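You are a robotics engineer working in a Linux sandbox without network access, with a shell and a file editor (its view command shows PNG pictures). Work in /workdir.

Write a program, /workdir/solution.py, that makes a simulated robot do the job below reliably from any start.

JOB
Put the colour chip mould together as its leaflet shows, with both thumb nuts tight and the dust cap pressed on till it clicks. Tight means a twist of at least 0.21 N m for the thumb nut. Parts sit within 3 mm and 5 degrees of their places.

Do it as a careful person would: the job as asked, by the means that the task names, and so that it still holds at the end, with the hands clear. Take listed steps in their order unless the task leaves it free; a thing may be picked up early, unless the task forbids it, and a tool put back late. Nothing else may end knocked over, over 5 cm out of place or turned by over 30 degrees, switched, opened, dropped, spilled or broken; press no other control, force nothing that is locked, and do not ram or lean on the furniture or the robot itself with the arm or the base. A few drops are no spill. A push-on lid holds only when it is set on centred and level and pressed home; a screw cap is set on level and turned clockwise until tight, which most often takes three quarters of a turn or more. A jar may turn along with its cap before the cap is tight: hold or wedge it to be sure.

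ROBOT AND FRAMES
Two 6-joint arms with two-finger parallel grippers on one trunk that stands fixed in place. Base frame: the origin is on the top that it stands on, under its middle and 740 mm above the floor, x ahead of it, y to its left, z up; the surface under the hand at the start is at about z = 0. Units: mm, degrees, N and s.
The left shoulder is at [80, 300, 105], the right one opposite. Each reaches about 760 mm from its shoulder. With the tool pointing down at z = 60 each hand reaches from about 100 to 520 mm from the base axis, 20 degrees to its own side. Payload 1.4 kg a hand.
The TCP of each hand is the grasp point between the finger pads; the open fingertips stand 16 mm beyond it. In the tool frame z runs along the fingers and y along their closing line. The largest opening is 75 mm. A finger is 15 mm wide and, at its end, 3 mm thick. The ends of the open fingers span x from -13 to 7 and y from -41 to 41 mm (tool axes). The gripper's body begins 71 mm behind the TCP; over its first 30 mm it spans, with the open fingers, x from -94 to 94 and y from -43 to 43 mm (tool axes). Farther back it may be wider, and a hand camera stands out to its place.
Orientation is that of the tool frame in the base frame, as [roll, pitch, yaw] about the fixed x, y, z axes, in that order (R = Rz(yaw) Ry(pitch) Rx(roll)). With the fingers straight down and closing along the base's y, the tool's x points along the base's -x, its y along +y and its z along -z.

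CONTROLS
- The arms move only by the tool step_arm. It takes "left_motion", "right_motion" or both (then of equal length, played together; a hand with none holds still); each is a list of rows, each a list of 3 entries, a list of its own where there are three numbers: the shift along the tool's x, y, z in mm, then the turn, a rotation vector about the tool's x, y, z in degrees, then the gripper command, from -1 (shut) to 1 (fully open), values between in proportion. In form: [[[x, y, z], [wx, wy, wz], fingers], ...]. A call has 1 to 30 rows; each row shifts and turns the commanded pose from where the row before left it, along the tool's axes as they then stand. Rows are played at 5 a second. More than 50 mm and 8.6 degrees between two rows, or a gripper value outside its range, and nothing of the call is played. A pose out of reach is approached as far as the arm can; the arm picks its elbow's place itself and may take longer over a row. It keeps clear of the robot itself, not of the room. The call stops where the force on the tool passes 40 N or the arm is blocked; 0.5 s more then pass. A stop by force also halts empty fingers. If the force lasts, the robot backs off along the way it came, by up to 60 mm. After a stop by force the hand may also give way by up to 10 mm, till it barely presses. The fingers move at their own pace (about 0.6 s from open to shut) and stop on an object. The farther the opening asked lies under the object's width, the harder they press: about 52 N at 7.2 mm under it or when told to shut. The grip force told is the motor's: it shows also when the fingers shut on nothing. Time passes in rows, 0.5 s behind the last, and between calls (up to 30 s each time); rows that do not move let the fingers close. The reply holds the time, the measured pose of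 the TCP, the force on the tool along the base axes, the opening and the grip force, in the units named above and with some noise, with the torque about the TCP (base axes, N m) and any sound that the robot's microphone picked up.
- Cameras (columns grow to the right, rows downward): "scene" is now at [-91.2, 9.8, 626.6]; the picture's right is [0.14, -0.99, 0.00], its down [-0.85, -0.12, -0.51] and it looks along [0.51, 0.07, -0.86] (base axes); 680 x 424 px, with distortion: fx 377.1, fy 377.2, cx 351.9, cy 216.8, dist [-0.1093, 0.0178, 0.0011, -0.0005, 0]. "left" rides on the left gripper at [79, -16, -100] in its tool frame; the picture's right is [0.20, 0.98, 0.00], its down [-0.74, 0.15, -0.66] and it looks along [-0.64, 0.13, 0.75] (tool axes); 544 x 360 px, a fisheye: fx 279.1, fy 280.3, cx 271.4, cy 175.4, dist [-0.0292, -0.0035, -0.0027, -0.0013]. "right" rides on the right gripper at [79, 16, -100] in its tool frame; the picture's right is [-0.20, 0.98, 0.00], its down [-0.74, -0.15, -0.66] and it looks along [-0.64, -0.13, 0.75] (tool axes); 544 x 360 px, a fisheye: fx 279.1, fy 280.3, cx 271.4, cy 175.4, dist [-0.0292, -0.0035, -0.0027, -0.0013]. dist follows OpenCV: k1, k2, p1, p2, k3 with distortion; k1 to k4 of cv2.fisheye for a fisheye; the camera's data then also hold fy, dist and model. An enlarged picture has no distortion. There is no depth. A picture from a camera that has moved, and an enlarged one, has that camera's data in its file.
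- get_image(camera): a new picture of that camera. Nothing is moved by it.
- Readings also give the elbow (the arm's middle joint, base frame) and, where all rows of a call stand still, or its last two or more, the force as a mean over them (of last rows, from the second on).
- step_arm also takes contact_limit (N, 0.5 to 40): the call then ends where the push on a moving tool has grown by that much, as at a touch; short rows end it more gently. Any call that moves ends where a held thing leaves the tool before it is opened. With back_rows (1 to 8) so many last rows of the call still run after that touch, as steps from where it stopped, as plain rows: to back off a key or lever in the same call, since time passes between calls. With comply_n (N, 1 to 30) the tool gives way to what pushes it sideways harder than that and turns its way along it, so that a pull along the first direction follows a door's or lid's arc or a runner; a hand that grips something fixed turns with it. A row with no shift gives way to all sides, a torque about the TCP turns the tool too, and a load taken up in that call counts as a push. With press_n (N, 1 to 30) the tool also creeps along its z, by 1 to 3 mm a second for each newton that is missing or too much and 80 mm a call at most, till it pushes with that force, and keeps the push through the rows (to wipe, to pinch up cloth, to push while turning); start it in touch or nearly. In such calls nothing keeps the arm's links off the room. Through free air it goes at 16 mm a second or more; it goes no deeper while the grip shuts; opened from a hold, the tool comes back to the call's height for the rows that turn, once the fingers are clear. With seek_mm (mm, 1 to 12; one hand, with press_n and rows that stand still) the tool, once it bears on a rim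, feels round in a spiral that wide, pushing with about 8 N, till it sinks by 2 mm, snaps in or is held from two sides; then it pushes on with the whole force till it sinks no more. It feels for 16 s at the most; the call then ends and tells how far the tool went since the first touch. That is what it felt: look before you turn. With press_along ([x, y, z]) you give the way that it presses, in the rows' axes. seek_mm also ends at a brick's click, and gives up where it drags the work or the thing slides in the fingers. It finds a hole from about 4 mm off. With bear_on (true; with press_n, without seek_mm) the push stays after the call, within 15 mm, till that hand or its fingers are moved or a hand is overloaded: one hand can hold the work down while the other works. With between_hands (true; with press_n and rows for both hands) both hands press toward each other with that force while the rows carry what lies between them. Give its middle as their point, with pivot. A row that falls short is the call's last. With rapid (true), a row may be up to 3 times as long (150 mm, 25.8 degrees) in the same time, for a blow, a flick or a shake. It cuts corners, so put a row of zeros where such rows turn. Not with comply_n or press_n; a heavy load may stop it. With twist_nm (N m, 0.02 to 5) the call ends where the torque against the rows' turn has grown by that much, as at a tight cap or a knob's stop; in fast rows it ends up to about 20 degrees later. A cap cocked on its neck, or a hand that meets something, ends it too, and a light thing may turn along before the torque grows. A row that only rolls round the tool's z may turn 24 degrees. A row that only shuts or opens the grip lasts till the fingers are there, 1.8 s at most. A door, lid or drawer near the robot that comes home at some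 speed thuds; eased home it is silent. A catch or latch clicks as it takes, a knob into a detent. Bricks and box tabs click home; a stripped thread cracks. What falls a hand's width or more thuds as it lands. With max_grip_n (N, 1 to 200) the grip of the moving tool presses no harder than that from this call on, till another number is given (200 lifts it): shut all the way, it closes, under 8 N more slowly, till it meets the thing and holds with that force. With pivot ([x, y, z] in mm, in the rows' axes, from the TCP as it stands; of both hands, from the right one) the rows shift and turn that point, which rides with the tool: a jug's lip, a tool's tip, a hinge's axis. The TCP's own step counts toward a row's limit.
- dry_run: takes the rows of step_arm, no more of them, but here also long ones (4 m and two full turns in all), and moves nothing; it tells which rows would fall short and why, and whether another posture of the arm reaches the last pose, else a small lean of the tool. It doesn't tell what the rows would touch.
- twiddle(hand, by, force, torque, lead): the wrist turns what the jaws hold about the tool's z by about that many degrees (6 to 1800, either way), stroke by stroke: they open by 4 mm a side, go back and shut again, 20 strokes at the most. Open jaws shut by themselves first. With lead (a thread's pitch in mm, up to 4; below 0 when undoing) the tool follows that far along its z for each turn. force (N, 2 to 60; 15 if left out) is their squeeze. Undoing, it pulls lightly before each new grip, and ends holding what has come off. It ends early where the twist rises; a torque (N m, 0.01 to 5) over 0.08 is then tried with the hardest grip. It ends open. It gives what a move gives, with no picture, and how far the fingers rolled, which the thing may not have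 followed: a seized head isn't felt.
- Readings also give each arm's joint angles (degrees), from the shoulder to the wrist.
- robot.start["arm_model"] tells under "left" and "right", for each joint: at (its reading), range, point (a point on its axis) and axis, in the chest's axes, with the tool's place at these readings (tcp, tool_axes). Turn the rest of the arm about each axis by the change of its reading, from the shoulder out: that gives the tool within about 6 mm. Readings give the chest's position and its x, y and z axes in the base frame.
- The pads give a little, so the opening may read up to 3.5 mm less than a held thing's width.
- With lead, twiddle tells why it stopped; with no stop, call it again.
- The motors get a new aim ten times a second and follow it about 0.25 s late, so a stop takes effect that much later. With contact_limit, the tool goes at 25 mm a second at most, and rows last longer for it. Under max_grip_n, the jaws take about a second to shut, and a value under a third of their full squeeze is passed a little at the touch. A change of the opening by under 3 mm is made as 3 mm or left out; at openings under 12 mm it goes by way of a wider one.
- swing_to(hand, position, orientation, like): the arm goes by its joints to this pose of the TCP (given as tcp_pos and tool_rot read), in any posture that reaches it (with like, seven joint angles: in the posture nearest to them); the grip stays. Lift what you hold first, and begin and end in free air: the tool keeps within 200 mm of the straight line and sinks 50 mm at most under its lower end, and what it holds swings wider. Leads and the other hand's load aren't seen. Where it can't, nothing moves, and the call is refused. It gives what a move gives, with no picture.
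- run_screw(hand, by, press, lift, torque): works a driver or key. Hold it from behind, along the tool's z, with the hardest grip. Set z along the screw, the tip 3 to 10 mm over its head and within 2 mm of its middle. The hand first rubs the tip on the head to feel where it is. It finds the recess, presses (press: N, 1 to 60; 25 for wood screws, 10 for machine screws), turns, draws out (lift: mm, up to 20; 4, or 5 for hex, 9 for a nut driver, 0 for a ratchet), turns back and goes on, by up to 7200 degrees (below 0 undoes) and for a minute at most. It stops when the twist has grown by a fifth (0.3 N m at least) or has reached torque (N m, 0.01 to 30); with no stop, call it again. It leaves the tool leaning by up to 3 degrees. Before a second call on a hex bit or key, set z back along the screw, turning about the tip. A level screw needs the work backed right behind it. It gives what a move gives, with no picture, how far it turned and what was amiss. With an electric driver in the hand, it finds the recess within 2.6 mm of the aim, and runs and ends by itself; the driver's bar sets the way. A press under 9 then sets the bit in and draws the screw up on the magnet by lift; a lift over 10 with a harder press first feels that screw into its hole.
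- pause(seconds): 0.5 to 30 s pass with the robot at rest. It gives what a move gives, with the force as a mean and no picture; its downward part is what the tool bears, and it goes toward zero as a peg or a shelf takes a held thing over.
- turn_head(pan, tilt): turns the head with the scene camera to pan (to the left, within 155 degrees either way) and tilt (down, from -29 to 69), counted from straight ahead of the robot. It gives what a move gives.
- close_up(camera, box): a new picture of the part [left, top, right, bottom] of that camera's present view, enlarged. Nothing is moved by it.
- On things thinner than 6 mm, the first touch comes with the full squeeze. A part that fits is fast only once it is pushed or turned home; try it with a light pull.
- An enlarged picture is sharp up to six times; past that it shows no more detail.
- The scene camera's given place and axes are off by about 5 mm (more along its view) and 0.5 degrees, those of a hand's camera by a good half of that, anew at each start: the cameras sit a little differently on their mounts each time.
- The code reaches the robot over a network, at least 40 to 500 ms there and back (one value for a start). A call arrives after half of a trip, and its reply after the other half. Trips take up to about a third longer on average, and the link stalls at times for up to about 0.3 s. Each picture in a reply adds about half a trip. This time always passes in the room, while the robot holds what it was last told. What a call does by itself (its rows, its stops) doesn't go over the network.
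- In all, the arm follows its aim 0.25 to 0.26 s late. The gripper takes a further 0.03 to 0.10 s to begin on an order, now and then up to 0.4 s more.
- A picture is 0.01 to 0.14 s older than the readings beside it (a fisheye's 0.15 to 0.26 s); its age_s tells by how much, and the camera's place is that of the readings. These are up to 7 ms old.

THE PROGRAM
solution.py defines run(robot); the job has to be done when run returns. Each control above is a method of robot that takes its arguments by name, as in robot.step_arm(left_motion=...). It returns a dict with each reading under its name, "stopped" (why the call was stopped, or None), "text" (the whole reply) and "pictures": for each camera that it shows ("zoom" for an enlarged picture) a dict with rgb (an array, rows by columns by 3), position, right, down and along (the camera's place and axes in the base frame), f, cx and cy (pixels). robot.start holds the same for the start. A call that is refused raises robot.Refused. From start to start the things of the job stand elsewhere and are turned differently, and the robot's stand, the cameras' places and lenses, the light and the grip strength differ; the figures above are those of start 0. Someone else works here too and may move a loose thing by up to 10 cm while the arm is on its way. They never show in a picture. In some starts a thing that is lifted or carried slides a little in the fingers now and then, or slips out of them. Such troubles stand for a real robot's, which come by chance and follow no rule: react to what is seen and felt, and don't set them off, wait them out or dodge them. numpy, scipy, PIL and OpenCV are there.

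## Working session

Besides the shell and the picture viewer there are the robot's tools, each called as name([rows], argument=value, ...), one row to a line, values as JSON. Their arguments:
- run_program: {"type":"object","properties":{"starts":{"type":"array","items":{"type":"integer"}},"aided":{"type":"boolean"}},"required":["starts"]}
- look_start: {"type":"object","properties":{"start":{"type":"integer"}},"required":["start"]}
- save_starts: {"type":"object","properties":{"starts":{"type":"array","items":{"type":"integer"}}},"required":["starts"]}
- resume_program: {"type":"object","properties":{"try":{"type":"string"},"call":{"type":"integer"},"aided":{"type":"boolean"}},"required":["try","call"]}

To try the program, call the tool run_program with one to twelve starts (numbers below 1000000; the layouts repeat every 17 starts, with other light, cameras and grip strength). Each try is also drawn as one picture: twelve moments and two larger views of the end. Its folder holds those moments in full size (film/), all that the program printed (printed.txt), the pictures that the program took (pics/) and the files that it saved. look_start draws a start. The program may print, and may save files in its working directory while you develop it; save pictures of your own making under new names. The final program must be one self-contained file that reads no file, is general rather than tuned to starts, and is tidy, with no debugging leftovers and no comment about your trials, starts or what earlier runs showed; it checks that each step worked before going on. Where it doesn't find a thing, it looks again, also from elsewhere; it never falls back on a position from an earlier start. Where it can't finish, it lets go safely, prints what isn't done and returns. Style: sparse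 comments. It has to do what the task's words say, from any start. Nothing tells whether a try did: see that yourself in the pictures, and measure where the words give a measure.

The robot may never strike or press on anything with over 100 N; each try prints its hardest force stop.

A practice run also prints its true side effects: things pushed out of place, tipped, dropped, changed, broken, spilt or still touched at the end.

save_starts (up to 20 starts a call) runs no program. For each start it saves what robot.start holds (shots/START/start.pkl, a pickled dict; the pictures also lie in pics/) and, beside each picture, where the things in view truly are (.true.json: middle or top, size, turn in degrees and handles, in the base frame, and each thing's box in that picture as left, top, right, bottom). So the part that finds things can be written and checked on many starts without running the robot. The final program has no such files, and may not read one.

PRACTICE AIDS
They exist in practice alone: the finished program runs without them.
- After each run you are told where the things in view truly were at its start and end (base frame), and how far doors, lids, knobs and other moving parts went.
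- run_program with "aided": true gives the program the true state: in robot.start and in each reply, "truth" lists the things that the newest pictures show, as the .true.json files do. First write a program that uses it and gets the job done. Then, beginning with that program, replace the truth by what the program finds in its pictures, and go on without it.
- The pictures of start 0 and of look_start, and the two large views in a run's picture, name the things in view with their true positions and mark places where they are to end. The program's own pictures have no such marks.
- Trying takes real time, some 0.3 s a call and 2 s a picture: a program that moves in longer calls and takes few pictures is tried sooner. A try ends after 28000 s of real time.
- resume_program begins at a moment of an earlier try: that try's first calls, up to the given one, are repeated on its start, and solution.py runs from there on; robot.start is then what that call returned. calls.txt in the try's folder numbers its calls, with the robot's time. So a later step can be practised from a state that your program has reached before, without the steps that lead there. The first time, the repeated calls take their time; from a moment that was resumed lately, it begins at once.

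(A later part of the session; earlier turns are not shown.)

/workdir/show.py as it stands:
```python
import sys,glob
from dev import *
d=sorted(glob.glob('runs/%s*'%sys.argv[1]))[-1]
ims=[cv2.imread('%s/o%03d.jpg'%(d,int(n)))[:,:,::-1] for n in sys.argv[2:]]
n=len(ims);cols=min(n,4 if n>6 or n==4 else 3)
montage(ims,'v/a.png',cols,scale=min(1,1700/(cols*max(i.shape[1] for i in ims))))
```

```bash
cd /workdir; awk '/REVIEW/,/END/' runs/030_start71/log.txt | cut -c1-185 | head -150
```

```text
 2211 REVIEW [True, True, True, True, True, True, True]
 2211 STATE setting in the top plate 715
 2212 plan top plate right cost 23.3 from [399.2  -2.3  28.7] z [-0.   2.1 -9.8] to [150.1 133.   54.1] z [ 1.3  2.1 -9.7] seat 0 [64, 64]
 2217   grip right 75 -> 74.5 0.1
 2218   o175 top plate score 0.85 seen 516 sur 3 d [-2.2 -4.6 -3. ] [0.1 0.4 0.1] at [397.   -4.6  20. ] TRUE [390  -5  23] t0 y-90.0
 2219   o176 polish top plate 0.85 [397.   -4.6  20. ] axis [ 0.1 -0.  10. ] TRUE [390  -5  23] t0 y-90.0
 2220   o177 top plate score 0.85 seen 516 sur 3 d [ 0.4  2.1 -3. ] [ 0.1  0.4 -0. ] at [396.9  -4.6  20. ] TRUE [390  -5  23] t0 y-90.0
 2221 plan top plate right cost 22.7 from [397.3  -7.   28.4] z [-0.   2.1 -9.8] to [150.  132.8  54.3] z [ 1.3  2.1 -9.7] seat 0 [64, 64]
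 2222   grip right 64 -> 63.5 0.1
 2224   go [397.4  -7.   63.4] miss [ 0.4 -1.   1.6] [-0.5 -0.6  0.1] lag [0.9 1.8 2.7]
 2225   go [397.4  -7.   52.5] miss [ 0.4 -0.1  2. ] [-0.4 -0.7  0.2] lag [0.5 2.7 0.3]
 2227   o178 top plate score 0.83 seen 519 sur 2 d [-1.1  1.3 -0.6] [0.1 0.  0.2] at [396.2  -3.5  22.1] TRUE [390  -5  23] t0 y-90.0
 2229   go [396.4  -6.1  32.4] miss [ 0.1 -0.7 -0.9] [-0.4 -0.7  0. ] lag [-0.7  2.8 -1.9]
 2230   go [396.4  -6.1  28.4] miss [ 0.2  0.1 -0.3] [-0.3 -0.8 -0. ] lag [-0.7  2.8 -1.9]
 2232   grip right 0 -> 52.0 53.4
 2239   go [395.7  -5.7  73.3] miss [-0.6  1.3  0.7] [-0.9  0.8  0.1] lag [2.8 3.9 9.5]
 2240   o179 top plate score 0.82 seen 512 sur 3 d [ 0.5  0.8 -0.3] [0.1 0.6 0.1] at [394.1  -1.6  67.7] TRUE [388  -3  68] t1 y-90.0
 2240   held [-1.2 -0.4  6.1] axis [-11.5  -0.6 -56.1]
 2251   o180 top plate score 0.84 seen 493 sur 54 d [ 0.8 -0.1 -7.3] [0.3 0.3 0.2] at [185.8 137.2  99.5] TRUE [178 133  98] t8 y-87.0
 2252   o181 top plate score 0.86 seen 492 sur 6 d [ 0.8 -0.  -7.3] [0.3 0.3 0.3] at [185.8 137.2  99.5] TRUE [178 133  98] t8 y-87.0
 2252   held [ 0.  -0.2 13.4] axis [-11.2  -0.8 -56.2]
 2253   o182 bolster score 0.64 seen 188 sur 2 d [1.3 0.1 0.8] [ 0.3 -0.1  0.1] at [155.  135.1  28.7] TRUE [145 131  40] t8 y-88.0
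 2261   go [187.6 133.9 107.7] miss [0.6 0.7 1.8] [-1.7  0.7  0.1] lag [ 5.6  3.4 16.2]
 2263   o183 top plate score 0.86 seen 492 sur 0 d [-0.1 -0.1 -0. ] [0.  0.1 0. ] at [188.7 137.2  96.3] TRUE [180 134  96] t8 y-87.0
 2263   held [ 0.1 -0.1 13.3] axis [-11.2  -0.9 -56.2]
 2263   o184 bolster score 0.65 seen 188 sur 8 d [ 2.  -0.1  0.1] [ 0.1 -0.  -0.2] at [156.1 134.5  28. ] TRUE [145 131  40] t8 y-88.0
 2269   go [144.4 131.6  99.5] miss [0.3 0.1 0.7] [-2.2  0.5  0.6] lag [ 3.5  3.8 16.1]
 2270   go [144.7 131.6  97.6] miss [-0.2 -0.1  0.8] [-2.3  0.5  0.5] lag [ 3.5  3.8 16.1]
 2272   go [144.9 131.6  96.1] miss [-0.1 -0.   1.4] [-2.1  0.5  0.6] lag [ 3.5  3.8 16.1]
 2272   height 36.1 off [-0.5  0.1] F [0.2, 2.2, -2.6]
 2276   height 29.7 off [ 0.6 -0.2] F [0.1, 1.4, -2.0]
 2280   height 25.8 off [ 0.1 -0.7] F [0.4, 0.6, -3.1]
 2284   height 17.2 off [ 0.2 -1.3] F [-0.6, 0.9, -4.1]
 2288   height 8.3 off [ 0.4 -1.3] F [-0.8, 1.2, -1.9]
 2293   height 2.0 off [ 0.3 -0.9] F [-0.8, 1.0, 0.1]
 2296   height 2.0 off [ 0.3 -0.8] F [-0.5, 1.6, 0.5]
 2303   grip right 64 -> 63.8 0.1
 2306   o185 bolster score 0.42 seen 311 sur 3 d [-1.5  0.1  1.3] [0.1 0.  0.3] at [153.6 134.2  29.3] TRUE [145 131  40] t8 y-88.0
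 2307   o186 bolster score 0.46 seen 281 sur 1 d [-1.5  1.1  0.6] [ 0.2 -0.   0.2] at [153.6 135.2  28.6] TRUE [145 131  40] t8 y-88.0
 2308   o187 bolster score 0.47 seen 281 sur 0 d [-1.5  1.5  0.4] [0.1 0.  0.2] at [153.6 135.6  28.4] TRUE [145 131  40] t8 y-88.0
 2308 TROUBLE the bolster is not where it was call 756 in ['install', 'confirm', 'sight_mould']
 2310   grip right 73.8 -> 73.8 0.1
 2445   o188 bolster score 0.65 seen 511 sur 1 d [-0.1 -0.   0.5] [ 0.   0.5 -0.1] at [153.9 137.6  21.4] TRUE [145 131  40] t8 y-88.0
 2465 plan top plate left cost 35.9 from [151.7 134.4  56.8] z [ 1.3  1.8 -9.7] to [154.2 137.3  48.2] z [-0.2  2.1 -9.8] seat 0 [64, 64]
 2472   grip left 75 -> 75.0 0.1
 2473   o189 top plate score 0.86 seen 678 sur 1 d [-1.6 -0.7 -2.4] [ 1.4  0.4 -0.1] at [151.  133.8  48.4] TRUE [143 130  48] t8 y-88.0
 2474   o190 polish top plate 0.86 [151.  133.8  48.4] axis [-1.4  0.   9.9] TRUE [143 130  48] t8 y-88.0
 2475   o191 top plate score 0.86 seen 678 sur 0 d [-0.5  0.7  1.6] [-0.2  0.7  0.1] at [151.  133.8  48.2] TRUE [143 130  48] t8 y-88.0
 2478 plan top plate left cost 30.8 from [150.2 133.5  54.2] z [ 1.1  2.  -9.7] to [154.2 137.3  48.2] z [-0.2  2.1 -9.8] seat 0 [64, 64]
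 2479   grip left 64 -> 64.0 0.0
 2481   go [145.8 133.3  88.9] miss [1.7 1.3 1.6] [-0.2 -0.5 -0.1] lag [-1.3 -1.8 -2.7]
 2482   go [146.7 133.3  82.2] miss [1.4 0.2 0.2] [-0.3 -0.5 -0. ] lag [-2.2 -2.2 -3.6]
 2484   o192 top plate score 0.81 seen 626 sur 0 d [-0.2  0.1 -0. ] [ 0.  -0.3 -0. ] at [150.8 133.8  48.2] TRUE [143 130  48] t8 y-88.0
 2485   go [149.5 133.5  58.2] miss [-0.4 -0.1 -0.1] [-0.4 -0.2  0.1] lag [-2.2 -2.2 -3.6]
 2486   go [150.  133.6  54.2] miss [-0.5  0.6 -0.1] [-0.3 -0.1  0.1] lag [-2.2 -2.2 -3.6]
 2489   grip left 0 -> 52.0 52.9
 2497   go [143.8 133.6  98.4] miss [ 1.1 -1.6 -2.4] [-0.1 -0.2 -0. ] lag [-3.1 -1.1  1.9]
 2499   o193 top plate score 0.84 seen 470 sur 2 d [0.1 0.7 0.4] [ 0.2  0.7 -0.1] at [145.4 131.7  90.8] TRUE [138 128  90] t8 y-88.0
 2499   held [-0.4  0.2  5.3] axis [ 11.4   0.7 -56.2]
 2505   o194 top plate score 0.81 seen 455 sur 1 d [ 0.1 -0.  -0.2] [-0.3  0.  -0.1] at [198.7 135.4  97. ] TRUE [191 131  97] t1 y-88.0
 2505   held [-0.4  0.2  5.4] axis [ 11.7   0.7 -56.1]
 2506   o195 bolster score 0.53 seen 258 sur 3 d [ 0.2 -2.5  0.7] [-0.5 -0.1  0.1] at [154.3 135.1  21.8] TRUE [145 131  40] t8 y-88.0
 2512   go [198.7 138.7  87.6] miss [-0.3 -0.1 -1.6] [-0.6 -0.2  0. ] lag [-2.6  1.6  2.4]
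 2513   o196 top plate score 0.83 seen 453 sur 0 d [ 0.  -0.1 -0.1] [-0.1 -0.1 -0.1] at [198.4 138.4  80.6] TRUE [191 133  81] t1 y-88.0
 2513   held [-0.4  0.2  5.4] axis [ 11.8   0.7 -56.1]
 2514   o197 bolster score 0.53 seen 248 sur 2 d [-0.2 -0.5 -0.5] [-0.1 -0.2  0. ] at [153.4 136.7  21.2] TRUE [145 131  40] t8 y-88.0
 2534   go [153.4 136.5  86.1] miss [ 7.8 -2.4  0.4] [-0.6 -3.  -1.7] lag [-5.5  1.9 -0.4]
 2545   go [153.4 136.5  84.1] miss [ 5.6 -2.4  1.4] [-1.4 -2.6 -2.3] lag [-8.7  3.5 -2. ]
 2555   go [153.4 136.5  82.6] miss [ 3.9 -2.6  2.2] [-1.7 -2.5 -2.5] lag [-5.7  4.  -3.3]
 2555   height 37.0 off [-2.9 -4. ] F [16.2, -2.4, 10.9]
 2560   height 34.5 off [-2.9 -3.8] F [17.3, -2.4, 14.3]
 2563   height 33.5 off [-2.7 -3.7] F [18.1, -2.0, 14.3]
 2563   stir 3.5
 2575   height 30.7 off [-2.9 -4.1] F [14.7, -3.1, 10.4]
 2579   height 29.4 off [-1.3 -3.6] F [16.7, -3.0, 15.5]
 2579   stir 3.5
 2592   height 30.4 off [-3. -4.] F [15.7, -1.8, 15.1]
 2609 TROUBLE the left arm does not get to its goal call 829 in ['install', 'insert', 'go', 'reach']
 2612   grip left 0 -> 52.0 53.5
 2640   go [150.  133.9  73.8] miss [-6.   1.2  5.7] [-0.4  1.8  0.7] lag [ 4.2 -0.9 -4. ]
 2642   STOPPED stopped in row 2 (left hand): the force on the tool passed its limit at 43 N (the readings are from after the stop); the commanded pose is now the measured one
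 2642 TROUBLE the left arm was stopped: stopped in row 2 (left hand): the force on the tool passed its limit at 43 N (the readings are from after the stop); the commanded pose is now th
 2645   grip left 0 -> 52.0 53.0
 2668   go [150.  133.9  73.8] miss [ 4.6 -2.6  1.5] [-0.7 -2.2 -1. ] lag [-3.2  2.  -1.1]
 2672   STOPPED stopped in row 3 (left hand): the force on the tool passed its limit at 41 N (the readings are from after the stop); the commanded pose is now the measured one
 2672 TROUBLE the left arm was stopped: stopped in row 3 (left hand): the force on the tool passed its limit at 41 N (the readings are from after the stop); the commanded pose is now th
 2675   grip left 0 -> 52.0 52.8
 2694   go [150.  133.9  73.8] miss [-1.4 -2.5  2.9] [-2.   0.7  0.3] lag [ 0.9  1.8 -2.1]
 2704   grip left 61.8 -> 61.8 0.0
 2707 plan top plate left cost 39.8 from [148.8 132.4  76.5] z [ 1.   1.6 -9.8] to [153.5 136.9  48.5] z [-0.2  2.1 -9.8] seat 0 [64, 64]
 2710   grip left 75 -> 74.8 0.1
 2713   o198 top plate score 0.29 seen 700 sur 0 d [ 1.  -0.8  0.7] [0.7 0.1 1.4] at [150.5 131.5  71.2] TRUE [152 131  72] t59 y-88.0
 2714   o199 polish top plate 0.40 [130.8 130.9  71.8] axis [-1.1  0.1  9.9] TRUE [152 131  72] t59 y-88.0
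 2714 TROUBLE the top plate is not where it was call 871 in ['install', 'approach', 'inspect']
 2716   grip left 75 -> 74.8 0.2
 2755   o200 top plate score 0.55 seen 510 sur 11 d [-26.9 -11.8  -1.7] [-0.1 -0.2 -2.6] at [496.1 112.7   5.3] TRUE [152 131  72] t59 y-88.0
 2755 scan top plate 6 [[496.0, 113.0, 7.0]]
 2755 plan NONE top plate [495.6 113.    6.9] [-0.  0. 10.]
 2768   o201 top plate score 0.53 seen 595 sur 3 d [-4.  -2.   0.5] [-1.1 -2.1 -0.8] at [491.7 111.    7.3] TRUE [152 131  72] t59 y-88.0
 2768   o202 polish top plate 0.66 [519.2  88.6   7.3] axis [-0.9  0.2 10. ] TRUE [152 131  72] t59 y-88.0
 2770   o203 top plate score 0.64 seen 416 sur 1 d [ 2.7 -2.1 -3.2] [-0.4  1.4 -0.4] at [518.   88.6   7.9] TRUE [152 131  72] t59 y-88.0
 2771 plan NONE top plate [517.5  89.    8.4] [-0.6  0.3 10. ]
 2777   o204 top plate score 0.60 seen 377 sur 7 d [ 4.6 -5.7 -1.7] [-2.2 -1.3 -0.9] at [522.1  83.3   6.7] TRUE [152 131  72] t59 y-88.0
 2778   o205 polish top plate 0.86 [529.5  82.3   1.4] axis [ 0.4  0.5 10. ] TRUE [152 131  72] t59 y-88.0
 2779   o206 top plate score 0.60 seen 386 sur 4 d [-4.9  7.  -0.6] [0.  0.1 2.2] at [520.3  88.8   6.4] TRUE [152 131  72] t59 y-88.0
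 2780 plan NONE top plate [520.9  87.5   7. ] [ 0.  0. 10.]
 2788   o207 top plate score 0.72 seen 324 sur 20 d [ 2.2 -5.7  1.8] [-0.1 -8.4 -0.2] at [523.2  81.8   8.8] TRUE [152 131  72] t59 y-88.0
 2789   o208 polish top plate 0.72 [523.2  81.8   8.8] axis [-1.5  0.   9.9] TRUE [152 131  72] t59 y-88.0
 2790   o209 top plate score 0.82 seen 277 sur 16 d [ 3.6 12.6 -7. ] [ 3.4 -7.9  0.9] at [525.8  96.1   4. ] TRUE [152 131  72] t59 y-88.0
 2790 plan NONE top plate [525.4  93.3   5. ] [-2.8 -0.5  9.6]
 2796   o210 top plate score 0.88 seen 270 sur 50 d [  5.1 -12.8   2.5] [ -3.  -11.   -0.7] at [530.5  80.5   7.5] TRUE [152 131  72] t59 y-88.0
 2796   o211 polish top plate 0.96 [539.7  81.6  -4.3] axis [-4.7 -0.6  8.8] TRUE [152 131  72] t59 y-88.0
 2796 END too many troubles cpu 499
```

```bash
cd /workdir; awk '/INSTALLED top plate/,/END/' runs/030_start74/log.txt | cut -c1-195 | head -150; python3 show.py 030_start71 182 185 188
```

```text
 1300 INSTALLED top plate [ 0.1  0.3 -0.  -0.  -0.   0.3] clock 598.7 call 368
 1300 STATE setting in the thumb nut 368
 1301 plan thumb nut right cost 71.5 from [ 358.6 -119.7   25.4] z [ 1.4 -0.  -9.9] to [331.  -31.6  29.9] z [-2.5  4.3 -8.7] seat None [39, 39]
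 1308   grip right 52.2 -> 51.8 0.1
 1309   o145 thumb nut score 0.18 seen 146 sur 16 d [ -0.4 -14.8  -4.7] [-1.6  0.9  1.7] at [ 362.7 -134.5   13.8] TRUE [ 166 -358   17] t0 y135.0
 1310   o146 polish thumb nut 0.24 [ 386.1 -147.1   16.3] axis [ 3.1  9.5 -0.7] TRUE [ 166 -358   17] t0 y135.0
 1310 TROUBLE the thumb nut is not where it was call 374 in ['install', 'approach', 'inspect']
 1311   grip right 61.8 -> 61.8 0.0
 1355   o147 thumb nut score 0.58 seen 139 sur 0 d [-2.4 -0.9  3.3] [-0. -0.  0.] at [348.1 145.8  19. ] TRUE [ 166 -358   17] t0 y135.0
 1355 scan thumb nut 12 [[350.0, 146.0, 16.0]]
 1355 plan thumb nut left cost 71.1 from [349.3 142.7  26.8] z [ 0.4  1.7 -9.8] to [210.5  89.9  32.9] z [-0.  -2.6 -9.7] seat None [39, 39]
 1370   grip left 52.2 -> 51.6 0.2
 1371   o148 thumb nut score 0.27 seen 137 sur 20 d [12.5 14.8 -3.6] [-2.1 -0.1  1.3] at [362.6 161.3  12.5] TRUE [ 166 -358   17] t0 y135.0
 1373   o149 polish thumb nut 0.20 [325.2 128.5  15.4] axis [-9.6  2.9 -0. ] TRUE [ 166 -358   17] t0 y135.0
 1373 TROUBLE the thumb nut is not where it was call 407 in ['install', 'approach', 'inspect']
 1375   grip left 61.6 -> 61.8 0.0
 1417 scan thumb nut 10 []
 1471 scan thumb nut 14 []
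 1491   o150 polish thumb nut 0.75 [ 181.  -422.8    9.5] axis [ 0.6  0.6 10. ] TRUE [ 179 -409   17] t0 y160.0
 1492   o151 polish thumb nut 0.61 [ 150.2 -269.3   12.1] axis [9.4 0.  3.5] TRUE [ 166 -358   17] t0 y135.0
 1493   o152 thumb nut score 0.75 seen 96 sur 4 d [  3.9 -19.1  -8.2] [-0.   0.2  0. ] at [ 181.  -422.6    9.6] TRUE [ 179 -409   17] t0 y160.0
 1498   o153 polish thumb nut 0.80 [ 323.5 -523.2   23.1] axis [ 1.5 -2.   9.7] TRUE [ 179 -409   17] t0 y160.0
 1500   o154 polish thumb nut 0.62 [ 197.8 -114.1   73.5] axis [-8.  -0.4 -5.9] TRUE [ 166 -358   17] t0 y135.0
 1502   o155 polish thumb nut 0.63 [ 217.  -102.4   47.8] axis [-7.9  0.  -6.2] TRUE [ 166 -358   17] t0 y135.0
 1503   o156 polish thumb nut 0.74 [ 214.  -161.5   34.3] axis [-8.2 -0.  -5.7] TRUE [ 166 -358   17] t0 y135.0
 1504   o157 polish thumb nut 0.69 [ 179.  -411.9   15.5] axis [ 1.3 -6.5  7.5] TRUE [ 179 -409   17] t0 y160.0
 1506   o158 thumb nut score 0.80 seen 149 sur 8 d [-14.5  33.3  10.7] [-0.3  0.1  0. ] at [ 325.6 -527.5   21.7] TRUE [ 179 -409   17] t0 y160.0
 1513 plan thumb nut right cost 20.6 from [ 178.1 -413.9   25.8] z [  0.5   0.  -10. ] to [ 243.6 -103.2   86.2] z [ 0.9  0.9 -9.9] seat 0 [39, 39]
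 1517 plan NONE thumb nut [ 333.8 -546.2   13.8] [ 1.5 -2.   9.7]
 1531   grip right 52.2 -> 51.8 0.1
 1532   o159 thumb nut score 0.78 seen 155 sur 16 d [2.9 5.3 6.1] [ 4.1 -4.8 -0. ] at [ 182.  -408.3   20. ] TRUE [ 179 -409   17] t0 y160.0
 1534   o160 polish thumb nut 0.78 [ 182.  -408.3   20.1] axis [-0.2 -0.1 10. ] TRUE [ 179 -409   17] t0 y160.0
 1534   o161 thumb nut score 0.77 seen 156 sur 10 d [-1.9 -0.6  3.2] [ 0.4 -0.7 -0.1] at [ 181.9 -408.4   20.2] TRUE [ 179 -409   17] t0 y160.0
 1536 plan thumb nut right cost 19.7 from [ 180.3 -409.1   29.2] z [ 1.1  0.8 -9.9] to [ 243.7 -103.2   85.9] z [ 0.9  0.9 -9.9] seat 0 [39, 39]
 1537   grip right 39 -> 38.9 0.1
 1537   go [ 180.4 -409.1   64.2] miss [-1.1 -2.4  1.5] [-0.1  0.2  0. ] lag [0. 0. 0.]
 1540   go [ 180.4 -409.1   49.2] miss [ 0.1 -0.2  0.3] [-0.2 -0.   0.2] lag [ 1.8  3.  -2.1]
 1541   o162 thumb nut score 0.74 seen 153 sur 3 d [-0.2  0.   1.6] [ 0.3 -0.1  0. ] at [ 182.  -407.8   19. ] TRUE [ 179 -409   17] t0 y160.0
 1542   go [ 180.6 -408.9   33.3] miss [-0.1  0.  -0. ] [-0.6 -0.   0. ] lag [ 1.8  3.  -2.1]
 1545   go [ 180.6 -408.9   29.3] miss [ 1.1 -0.4  0.2] [-0.2  0.2 -0.1] lag [ 1.3  3.1 -0.4]
 1547   grip right 0 -> 26.7 54.0
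 1549   go [ 181.3 -408.7   74.7] miss [-1.4  0.4 -1.2] [0.2 0.2 0. ] lag [ 1.3  3.1 -0.4]
 1550   o163 thumb nut score 0.76 seen 132 sur 5 d [-0.9 -1.2  0.4] [-0.2 -1.   0. ] at [ 180.6 -407.7   61.9] TRUE [ 178 -409   61] t0 y161.0
 1550   held [ 1.1 -0.5 12.4] axis [ -6.7   0.7 -56.9]
 1559   o164 thumb nut score 0.78 seen 132 sur 12 d [ 1.1  0.8 -1.9] [-1.  1.  0.] at [246.5 -99.6 108.4] TRUE [ 246 -105  112] t2 y172.0
 1559   held [-0.  -0.7 14.5] axis [ -8.    0.7 -56.7]
 1559   o165 top plate score 0.90 seen 703 sur 3 d [-2.3  0.2 -0.4] [-0.   0.1  0.2] at [ 242.8 -181.4   50.2] TRUE [ 245 -185   51] t0 y-90.0
 1560   o166 bolster score 0.87 seen 382 sur 2 d [-0.6 -0.3  0.1] [-0.   0.1  0.1] at [ 244.  -181.9   29.6] TRUE [ 245 -185   42] t0 y-90.0
 1564   go [ 242.4 -102.8  106.3] miss [-0.7  0.6 -0.7] [-0.5  0.8  0.2] lag [ 2.   2.6 -0.1]
 1566   o167 thumb nut score 0.78 seen 131 sur 3 d [-1.1 -0.9  2. ] [ 0.8 -0.8 -0. ] at [ 242.7 -101.5   93. ] TRUE [ 243 -105   94] t1 y172.0
 1566   held [ 0.6 -0.7 13. ] axis [ -6.8   0.7 -56.9]
 1566   o168 top plate score 0.92 seen 228 sur 2 d [-0.2 -0.2 -0.4] [-0.   0.3 -0. ] at [ 244.1 -181.7   50.2] TRUE [ 245 -185   51] t0 y-90.0
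 1567   o169 bolster score 0.95 seen 67 sur 1 d [ 0.1  0.1 -0.2] [ 0.  -0.1 -0.2] at [ 244.7 -181.6   29.3] TRUE [ 245 -185   42] t0 y-90.0
 1570   go [ 243.3 -102.2  101.9] miss [-0.2  0.1  1.2] [0.1 0.2 0. ] lag [ 3.   2.6 -2.1]
 1572   go [ 243.3 -102.2  100.4] miss [0.3 0.8 0.3] [ 0.1  0.1 -0.1] lag [ 2.5  1.4 -2.6]
 1572   height 13.7 off [ 0.8 -0.3] F [0.3, -0.7, -0.4]
 1575   height 5.6 off [-0.5 -0.8] F [-0.9, -0.4, -0.2]
 1578   height -1.5 off [-0.2 -0.9] F [-0.6, -0.1, 5.0]
 1582   grip right 39 -> 38.6 0.0
 1585   o170 top plate score 0.93 seen 329 sur 3 d [-0.5 -0.6 -0.1] [-0.1  0.3 -0.1] at [ 243.8 -182.2   50.4] TRUE [ 245 -185   51] t0 y-90.0
 1586   o171 bolster score 0.98 seen 86 sur 0 d [ 0.2  0.2 -0.1] [ 0. -0. -0.] at [ 244.7 -181.7   29.5] TRUE [ 245 -185   42] t0 y-90.0
 1586   o172 thumb nut score 0.72 seen 156 sur 3 d [0.1 0.2 2. ] [ 1.1 -1.2 -0. ] at [ 244.6 -101.7   74.5] TRUE [ 245 -105   74] t0 y172.0
 1586 INSTALLED thumb nut [  0.2  -0.2  -0.1   0.    0.  135. ] clock 785.3 call 499
 1586 STATE setting in the thumb nut 499
 1589 plan NONE thumb nut [ 334.5 -546.5   14.2] [ 1.5 -2.   9.7]
 1597   o173 thumb nut score 0.16 seen 111 sur 0 d [-4.1  4.6  7.2] [ 0.4  0.1 -0. ] at [ 330.4 -541.9   21.4] TRUE [ 166 -358   17] t0 y135.0
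 1601   o174 polish thumb nut 0.50 [ 343.2 -521.4   14.1] axis [ 2.  -8.7  4.5] TRUE [ 166 -358   17] t0 y135.0
 1601 TROUBLE the thumb nut is not where it was call 502 in ['install', 'approach', 'inspect']
 1603   grip right 48.6 -> 48.6 0.2
 1658 scan thumb nut 10 []
 1727 scan thumb nut 15 []
 1753   o175 polish thumb nut 0.74 [ 169.  -374.2    7.9] axis [ 0.6  0.7 10. ] TRUE [ 166 -358   17] t0 y135.0
 1755   o176 polish thumb nut 0.60 [ 185.7 -187.6   23.9] axis [ 8.5 -0.   5.3] TRUE [ 245 -105   74] t0 y172.0
 1756   o177 thumb nut score 0.74 seen 126 sur 0 d [ 1.2 -6.3 -3. ] [-0.3  0.1  0. ] at [ 169.4 -376.7    6.7] TRUE [ 166 -358   17] t0 y135.0
 1768 plan NONE thumb nut [ 168.9 -374.1    8.5] [ 0.6  0.7 10. ]
 1769 TROUBLE the thumb nut is not where it was call 553 in ['install', 'approach']
 1774   grip left 71.8 -> 71.8 0.0
 1818 scan thumb nut 11 []
 1873 scan thumb nut 13 []
 1894   o178 polish thumb nut 0.74 [ 169.2 -374.9    7.6] axis [ 0.7  0.6 10. ] TRUE [ 166 -358   17] t0 y135.0
 1897   o179 thumb nut score 0.74 seen 126 sur 1 d [ 1.3 -6.6 -3.2] [-0.2 -0.   0. ] at [ 169.6 -376.8    6.6] TRUE [ 166 -358   17] t0 y135.0
 1912 plan NONE thumb nut [ 169.  -374.1    8.5] [0.7 0.7 9.9]
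 1912 TROUBLE the thumb nut is not where it was call 605 in ['install', 'approach']
 1918   grip left 75 -> 74.8 0.1
 1963 scan thumb nut 10 []
 2012 scan thumb nut 13 []
 2031   o180 polish thumb nut 0.73 [ 169.  -375.7    7.3] axis [1.  0.8 9.9] TRUE [ 166 -358   17] t0 y135.0
 2033   o181 polish thumb nut 0.61 [ 151.9 -195.5   16.8] axis [9.4 0.1 3.4] TRUE [ 245 -105   74] t0 y172.0
 2034   o182 thumb nut score 0.61 seen 151 sur 1 d [-1.1  3.8  3.4] [-0.  0. -0.] at [ 151.8 -195.1   17.2] TRUE [ 245 -105   74] t0 y172.0
 2047 plan NONE thumb nut [ 152.2 -196.3   15.6] [9.4 0.1 3.4]
 2057 plan thumb nut right cost 55.2 from [ 155.6 -196.3   25.7] z [-1.8 -0.  -9.8] to [235.2  -4.4  27.6] z [ 6.1  3.5 -7.1] seat None [39, 39]
 2065   grip right 52.2 -> 52.7 0.0
 2067   o183 thumb nut score 0.51 seen 148 sur 9 d [ -2.2 -12.6   1.2] [-0.  -0.9 -0.2] at [ 149.9 -209.    16.8] TRUE [ 166 -358   17] t0 y135.0
 2069   o184 polish thumb nut 0.51 [ 149.9 -209.    16.8] axis [9.3 0.  3.6] TRUE [ 166 -358   17] t0 y135.0
 2069 TROUBLE the thumb nut is not where it was call 688 in ['install', 'approach', 'inspect']
 2071   grip right 62.7 -> 62.6 0.1
 2110 scan thumb nut 10 []
 2168 scan thumb nut 14 []
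 2192   o185 polish thumb nut 0.73 [ 168.8 -374.1    7.5] axis [ 0.7  0.6 10. ] TRUE [ 166 -358   17] t0 y135.0
 2193   o186 thumb nut score 0.73 seen 127 sur 1 d [ 1.4 -7.3 -3.5] [-0.3  0.1  0. ] at [ 169.3 -376.6    6.3] TRUE [ 166 -358   17] t0 y135.0
 2197 plan NONE thumb nut [ 168.6 -373.6    8.4] [ 0.7  0.7 10. ]
 2197 TROUBLE the thumb nut is not where it was call 739 in ['install', 'approach']
 2203   grip left 75 -> 74.8 0.2
 2242 scan thumb nut 11 []
 2295 scan thumb nut 15 []
 2317   o187 polish thumb nut 0.72 [ 169.3 -375.7    6.8] axis [0.7 0.7 9.9] TRUE [ 166 -358   17] t0 y135.0
 2320   o188 thumb nut score 0.72 seen 126 sur 1 d [ 1.5 -7.6 -3.7] [-0.2  0.   0. ] at [ 169.5 -377.     6.2] TRUE [ 166 -358   17] t0 y135.0
 2329 plan NONE thumb nut [ 168.9 -373.8    8.4] [0.8 0.8 9.9]
 2329 END too many troubles cpu 531
```

View /workdir/v/a.png

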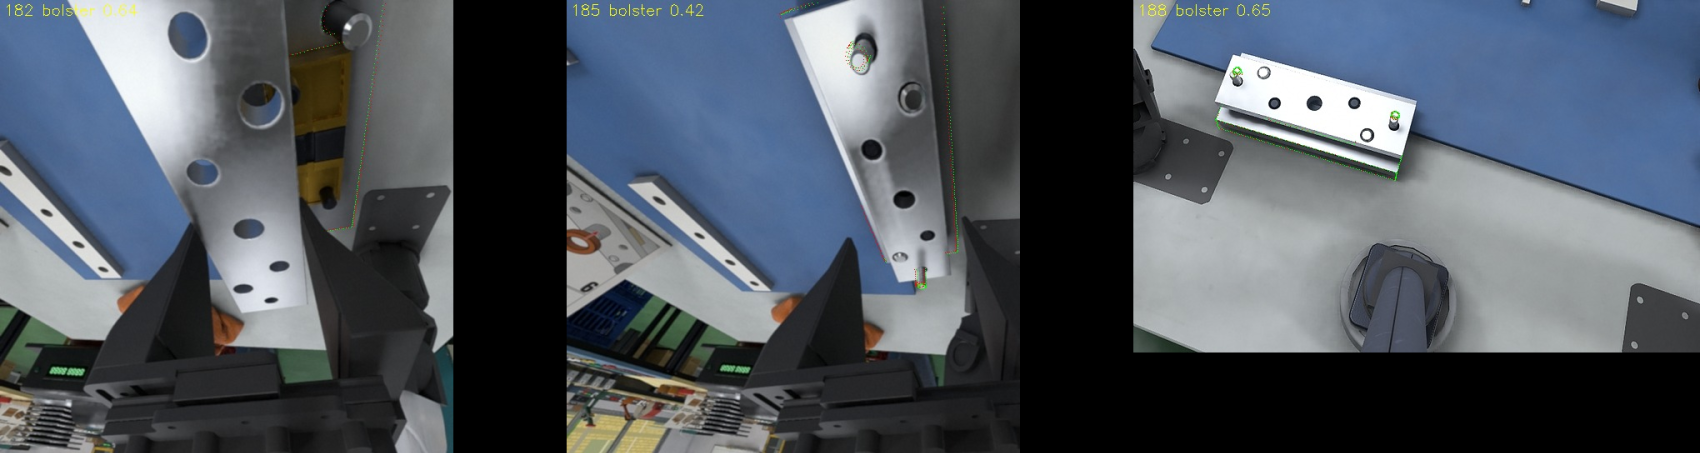

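```bash
cd /workdir; awk '/INSTALLED guide pin/,/END/' runs/030_start78/log.txt | cut -c1-195 | grep -v "grip " | head -130
```

```text
 1466 INSTALLED guide pin [ 0.3  0.2 -0.   0.  -0.  15. ] clock 639.9 call 390
 1466 STATE setting in the guide pin 390
 1469 plan guide pin left cost 65.7 from [493.8 263.   18.9] z [ 2.7  0.2 -9.6] to [336.2 173.7  27. ] z [ 0.  -2.6 -9.7] seat None [24, 24]
 1477   o113 guide pin score 0.88 seen 107 sur 10 d [-1.3  0.5  0.3] [-0.5  6.3  1.1] at [492.2 263.5   6.2] TRUE [487 268   6] t90 y95.0
 1478   o114 polish guide pin 0.88 [491.9 263.4   6.5] axis [-9.9 -0.9  1.1] TRUE [487 268   6] t90 y95.0
 1478   o115 guide pin score 0.87 seen 108 sur 0 d [ 1.   0.3 -1.4] [-0.  0. -0.] at [491.9 263.4   6.5] TRUE [487 268   6] t90 y95.0
 1483 plan guide pin left cost 45.0 from [476.3 261.8  18.9] z [ 6.2  0.6 -7.8] to [336.1 184.1  45.3] z [-0.  -7.1 -7.1] seat None [24, 24]
 1488   go [476.3 261.8  53.9] miss [ 1.4  1.  -2.6] [-0.1  0.8 -0.2] lag [0. 0. 0.]
 1489   go [476.3 261.8  34.1] miss [-0.1  0.4 -0. ] [-0.1  0.2 -0.2] lag [-0.8 -1.  -0.7]
 1491   o116 guide pin score 0.48 seen 74 sur 13 d [-3.3 -2.6 -0.4] [-0.   0.8  2.1] at [488.1 260.6   6.8] TRUE [487 268   6] t90 y95.0
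 1491 TROUBLE the guide pin is not where it was call 399 in ['install', 'take']
 1622 scan guide pin 18 []
 1763 scan guide pin 17 []
 1825   o117 polish guide pin 0.65 [23.8 79.3 14.3] axis [ 0.1 -3.5  9.4] TRUE [260  86  39] t0 y34.0
 1827   o118 polish guide pin 0.69 [ 411.8 -124.8   36.1] axis [-2.8 -1.1  9.5] TRUE [260  86  39] t0 y34.0
 1838   o119 polish guide pin 0.63 [221.1 -35.1  55. ] axis [-3.   2.8  9.1] TRUE [260  86  39] t0 y34.0
 1840   o120 polish guide pin 0.61 [ 386.6 -133.8   50.3] axis [-0.5 -0.1 10. ] TRUE [260  86  39] t0 y34.0
 1842   o121 polish guide pin 0.63 [ 420.7 -123.8   50.8] axis [ 0.7 -1.2  9.9] TRUE [260  86  39] t0 y34.0
 1847   o122 polish guide pin 0.74 [229.3 -19.1  73.3] axis [-7.1 -1.   7. ] TRUE [260  86  39] t0 y34.0
 1849   o123 guide pin score 0.73 seen 36 sur 5 d [ 2.  13.1 -2.9] [ 3.4 -5.5  2.7] at [242.9  11.2  58.5] TRUE [260  86  39] t0 y34.0
 1869 plan guide pin right cost 32.4 from [230.2   7.   69.6] z [ 6.8  1.6 -7.2] to [232.1 -32.4  54.7] z [-0.  -1.3 -9.9] seat 0 [24, 24]
 1875   o124 guide pin score 0.30 seen 97 sur 18 d [ -2.9 -19.8  -2.1] [ 2.  -1.7  2.7] at [239.3 -10.1  57.3] TRUE [260  86  39] t0 y34.0
 1879   o125 polish guide pin 0.68 [254.2   8.4  47.5] axis [ 0.3 10.  -0. ] TRUE [260  86  39] t0 y34.0
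 1881   o126 guide pin score 0.68 seen 93 sur 0 d [ 0.4 -0.2 -0.4] [-0.1 -0.  -1.3] at [253.7   8.1  47.7] TRUE [260  86  39] t0 y34.0
 1890 plan guide pin left cost 66.6 from [253.3  15.9  61.7] z [-0.1 -1.3 -9.9] to [336.2 181.8  27.5] z [ 0.  -1.3 -9.9] seat None [24, 24]
 1912   o127 guide pin score 0.21 seen 119 sur 1 d [-0.6 -0.8 -1.2] [ 1.5 -0.1 -1. ] at [252.3   7.3  46.9] TRUE [260  86  39] t0 y34.0
 1914   o128 polish guide pin 0.48 [237.9   4.6  71.9] axis [-0.8 -2.3  9.7] TRUE [260  86  39] t0 y34.0
 1914 TROUBLE the guide pin is not where it was call 490 in ['install', 'approach', 'inspect']
 2024   o129 guide pin score 0.58 seen 130 sur 0 d [ 0.4  0.4 -1. ] [-0.  0. -0.] at [162.2 233.5  13.6] TRUE [260  86  39] t0 y34.0
 2024 scan guide pin 18 [[162.0, 233.0, 14.0]]
 2046 plan guide pin right cost 78.9 from [162.1 232.6  28.9] z [-1.5  6.8 -7.2] to [ 278.4 -158.6   27. ] z [ 2.2 -1.3 -9.7] seat None [24, 24]
 2059   o130 guide pin score 0.24 seen 53 sur 14 d [14.   1.8 -7.3] [-1.7 -2.4  2.6] at [175.9 235.1   7.1] TRUE [260  86  39] t0 y34.0
 2061   o131 polish guide pin 0.54 [178.6 227.5  20.1] axis [1.7 5.6 8.1] TRUE [260  86  39] t0 y34.0
 2062   o132 guide pin score 0.53 seen 93 sur 0 d [ 0.  -1.5  0.6] [ 0.5 -0.  -0.1] at [178.6 227.7  20.1] TRUE [260  86  39] t0 y34.0
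 2062 TROUBLE the guide pin is not where it was call 531 in ['install', 'approach', 'inspect']
 2167   o133 guide pin score 0.58 seen 132 sur 0 d [ 0.2  0.1 -0.4] [-0.3  0.  -0.1] at [161.6 239.3  15.4] TRUE [260  86  39] t0 y34.0
 2167 scan guide pin 18 [[161.0, 239.0, 16.0]]
 2193 plan guide pin right cost 86.9 from [163.1 233.7  28.2] z [-1.9  6.4 -7.5] to [ 274.7 -156.4   27.5] z [ 1.1 -0.7 -9.9] seat None [24, 24]
 2207   o134 guide pin score 0.21 seen 57 sur 12 d [13.6 -0.2 -9.2] [-1.5  0.8 -2.3] at [175.1 239.    6.5] TRUE [260  86  39] t0 y34.0
 2209   o135 polish guide pin 0.48 [177.9 227.6  15.5] axis [1.7 8.4 5.2] TRUE [260  86  39] t0 y34.0
 2209 TROUBLE the guide pin is not where it was call 572 in ['install', 'approach', 'inspect']
 2311   o136 guide pin score 1.02 seen 102 sur 4 d [ 7.3  3.8 -9.2] [ 0.5 -5.7 -2.2] at [500.6 266.   -1.7] TRUE [487 268   6] t90 y95.0
 2311 scan guide pin 18 [[494.0, 263.0, 6.0]]
 2315 plan guide pin left cost 65.1 from [496.  263.6  19.2] z [ 1.5  0.1 -9.9] to [336.1 171.8  27.5] z [ 0.  -1.3 -9.9] seat None [24, 24]
 2342   o137 guide pin score 0.76 seen 87 sur 3 d [-1.7 -4.  -4.6] [ 0.  -0.2  0.3] at [492.4 259.4   1.1] TRUE [487 268   6] t90 y95.0
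 2343   o138 polish guide pin 0.73 [495.1 259.7   0.8] axis [10.   0.8 -0. ] TRUE [487 268   6] t90 y95.0
 2343   o139 guide pin score 0.73 seen 103 sur 2 d [ 1.7  0.4 -3.8] [ 0.  -0.2 -0.1] at [493.7 259.4   2.1] TRUE [487 268   6] t90 y95.0
 2346 plan guide pin left cost 69.3 from [499.8 259.7  18.2] z [ 5.   0.4 -8.6] to [336.1 166.5  26.4] z [ 0.  -5.  -8.7] seat None [24, 24]
 2351   go [499.8 259.7  53.2] miss [ 0.1  1.3 -4.1] [-0.1  0.5 -0.3] lag [-0.8 -1.  -0.7]
 2352   go [499.8 259.7  32. ] miss [0.3 0.7 2.7] [-0.1 -0.2 -0.3] lag [-0.8 -1.  -0.7]
 2354   o140 guide pin score 0.49 seen 52 sur 4 d [-1.9  1.1 -3.6] [0.  0.6 0.4] at [490.4 260.1   2.1] TRUE [487 268   6] t90 y95.0
 2354 TROUBLE the guide pin is not where it was call 613 in ['install', 'take']
 2452 scan guide pin 18 []
 2542 scan guide pin 17 []
 2595   o141 polish guide pin 0.61 [282.8 109.9  44. ] axis [-6.7  4.8  5.6] TRUE [260  86  39] t0 y34.0
 2606   o142 polish guide pin 0.64 [26.2 69.8 15.7] axis [-2.3  8.5  4.7] TRUE [260  86  39] t0 y34.0
 2607   o143 polish guide pin 0.80 [ 435.3 -125.3   28.1] axis [-3. -3.  9.] TRUE [260  86  39] t0 y34.0
 2609   o144 polish guide pin 0.75 [ 361.4 -139.2   29.8] axis [-6.4  6.3  4.5] TRUE [260  86  39] t0 y34.0
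 2616   o145 polish guide pin 0.64 [220.7 -37.2  56.9] axis [-3.1  2.7  9.1] TRUE [260  86  39] t0 y34.0
 2617   o146 polish guide pin 0.63 [ 396.  -131.1   44.6] axis [-8.6 -3.5 -3.7] TRUE [260  86  39] t0 y34.0
 2618   o147 polish guide pin 0.63 [218.  -40.9  60.1] axis [-3.2  2.3  9.2] TRUE [260  86  39] t0 y34.0
 2621   o148 polish guide pin 0.75 [ 355.  -141.3   34.2] axis [-6.6  5.9  4.7] TRUE [260  86  39] t0 y34.0
 2621   o149 guide pin score 0.75 seen 139 sur 4 d [-11.6  -4.    8.1] [-1.  -0.  -1.6] at [ 360.4 -139.5   30.4] TRUE [260  86  39] t0 y34.0
 2623 plan guide pin right cost 42.1 from [ 356.9 -131.6   35.3] z [ 3.8 -3.8 -8.4] to [ 270.3 -153.6   41.4] z [ 4.3 -2.5 -8.7] seat None [24, 24]
 2642   o150 guide pin score 0.28 seen 80 sur 23 d [12.2  6.   9.9] [2.6 0.4 1.4] at [ 376.  -132.2   36.7] TRUE [260  86  39] t0 y34.0
 2643   o151 polish guide pin 0.39 [ 398.9 -142.5   34.7] axis [-1.3  4.5  8.8] TRUE [260  86  39] t0 y34.0
 2643 TROUBLE the guide pin is not where it was call 693 in ['install', 'approach', 'inspect']
 2737 scan guide pin 18 []
 2825 scan guide pin 16 []
 2890   o152 polish guide pin 0.65 [27.3 68.6 14.3] axis [-1.8  7.7  6.2] TRUE [260  86  39] t0 y34.0
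 2891   o153 polish guide pin 0.62 [26.3 73.1 17.5] axis [ 0.1 -3.7  9.3] TRUE [260  86  39] t0 y34.0
 2892   o154 polish guide pin 0.65 [ 419.2 -127.8   30.2] axis [3.2 1.7 9.3] TRUE [260  86  39] t0 y34.0
 2898   o155 polish guide pin 0.63 [220.6 -37.   56.4] axis [-3.1  2.8  9.1] TRUE [260  86  39] t0 y34.0
 2900   o156 polish guide pin 0.62 [ 419.5 -124.3   51.5] axis [ 0.7 -1.1  9.9] TRUE [260  86  39] t0 y34.0
 2901   o157 polish guide pin 0.74 [ 354.8 -141.4   34. ] axis [ 6.7 -5.6 -4.8] TRUE [260  86  39] t0 y34.0
 2902   o158 polish guide pin 0.74 [406.  -76.3  43.2] axis [ 7.9 -4.2 -4.4] TRUE [260  86  39] t0 y34.0
 2903   o159 guide pin score 0.72 seen 102 sur 1 d [ 8.5  3.9 -4.6] [-0.8 -0.2 -1. ] at [413.3 -73.   39.3] TRUE [260  86  39] t0 y34.0
 2905 plan guide pin right cost 32.2 from [396.5 -66.   52.6] z [ 6.6 -3.7 -6.5] to [233.7 -35.3  58.4] z [-1.3  2.2 -9.7] seat 0 [24, 24]
 2924   o160 guide pin score 0.41 seen 98 sur 20 d [-15.3 -15.3   8.6] [-1.3 -1.5 -0.5] at [395.7 -89.4  50. ] TRUE [260  86  39] t0 y34.0
 2925   o161 polish guide pin 0.54 [ 491.1 -122.6   47.7] axis [ 8.  -3.  -5.2] TRUE [260  86  39] t0 y34.0
 2926   o162 guide pin score 0.61 seen 106 sur 4 d [ 2.8 -1.   1.8] [-1.7 -7.4  1.5] at [ 493.9 -123.5   49.5] TRUE [260  86  39] t0 y34.0
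 2931 plan guide pin right cost 30.3 from [ 467.2 -114.5   63.5] z [ 7.4 -2.5 -6.3] to [229.7 -32.   68.2] z [ 2.5 -0.7 -9.7] seat 0 [24, 24]
 2936   o163 guide pin score 0.53 seen 88 sur 14 d [  1.4 -12.1   1.4] [-1.8 -0.9 -2.8] at [ 493.2 -134.9   50.5] TRUE [260  86  39] t0 y34.0
 2937   o164 polish guide pin 0.58 [ 489.7 -132.6   52.9] axis [ 8.3 -4.  -3.8] TRUE [260  86  39] t0 y34.0
 2937 TROUBLE the guide pin is not where it was call 777 in ['install', 'approach', 'inspect']
 3026   o165 guide pin score 0.56 seen 134 sur 0 d [-0.2 -0.2  0.5] [0.1 0.  0. ] at [160.3 194.2  16.7] TRUE [260  86  39] t0 y34.0
 3026 scan guide pin 18 [[161.0, 194.0, 16.0]]
 3046 plan guide pin right cost 72.3 from [162.3 188.3  28.5] z [-1.9  6.6 -7.2] to [ 274.7 -156.4   27.5] z [ 1.1 -0.7 -9.9] seat None [24, 24]
 3058   o166 guide pin score 0.31 seen 20 sur 45 d [ 23.1  -5.2 -19.5] [-3.5 -2.   1. ] at [183.6 189.1  -3.2] TRUE [260  86  39] t0 y34.0
 3058   o167 polish guide pin 0.38 [186.3 190.2  -1.4] axis [ 4.4 -8.3 -3.4] TRUE [260  86  39] t0 y34.0
 3058 END too many troubles cpu 896
```

```bash
cd /workdir; python3 show.py 030_start78 114 116 136 138 140 129
```

```text
(no output)
```

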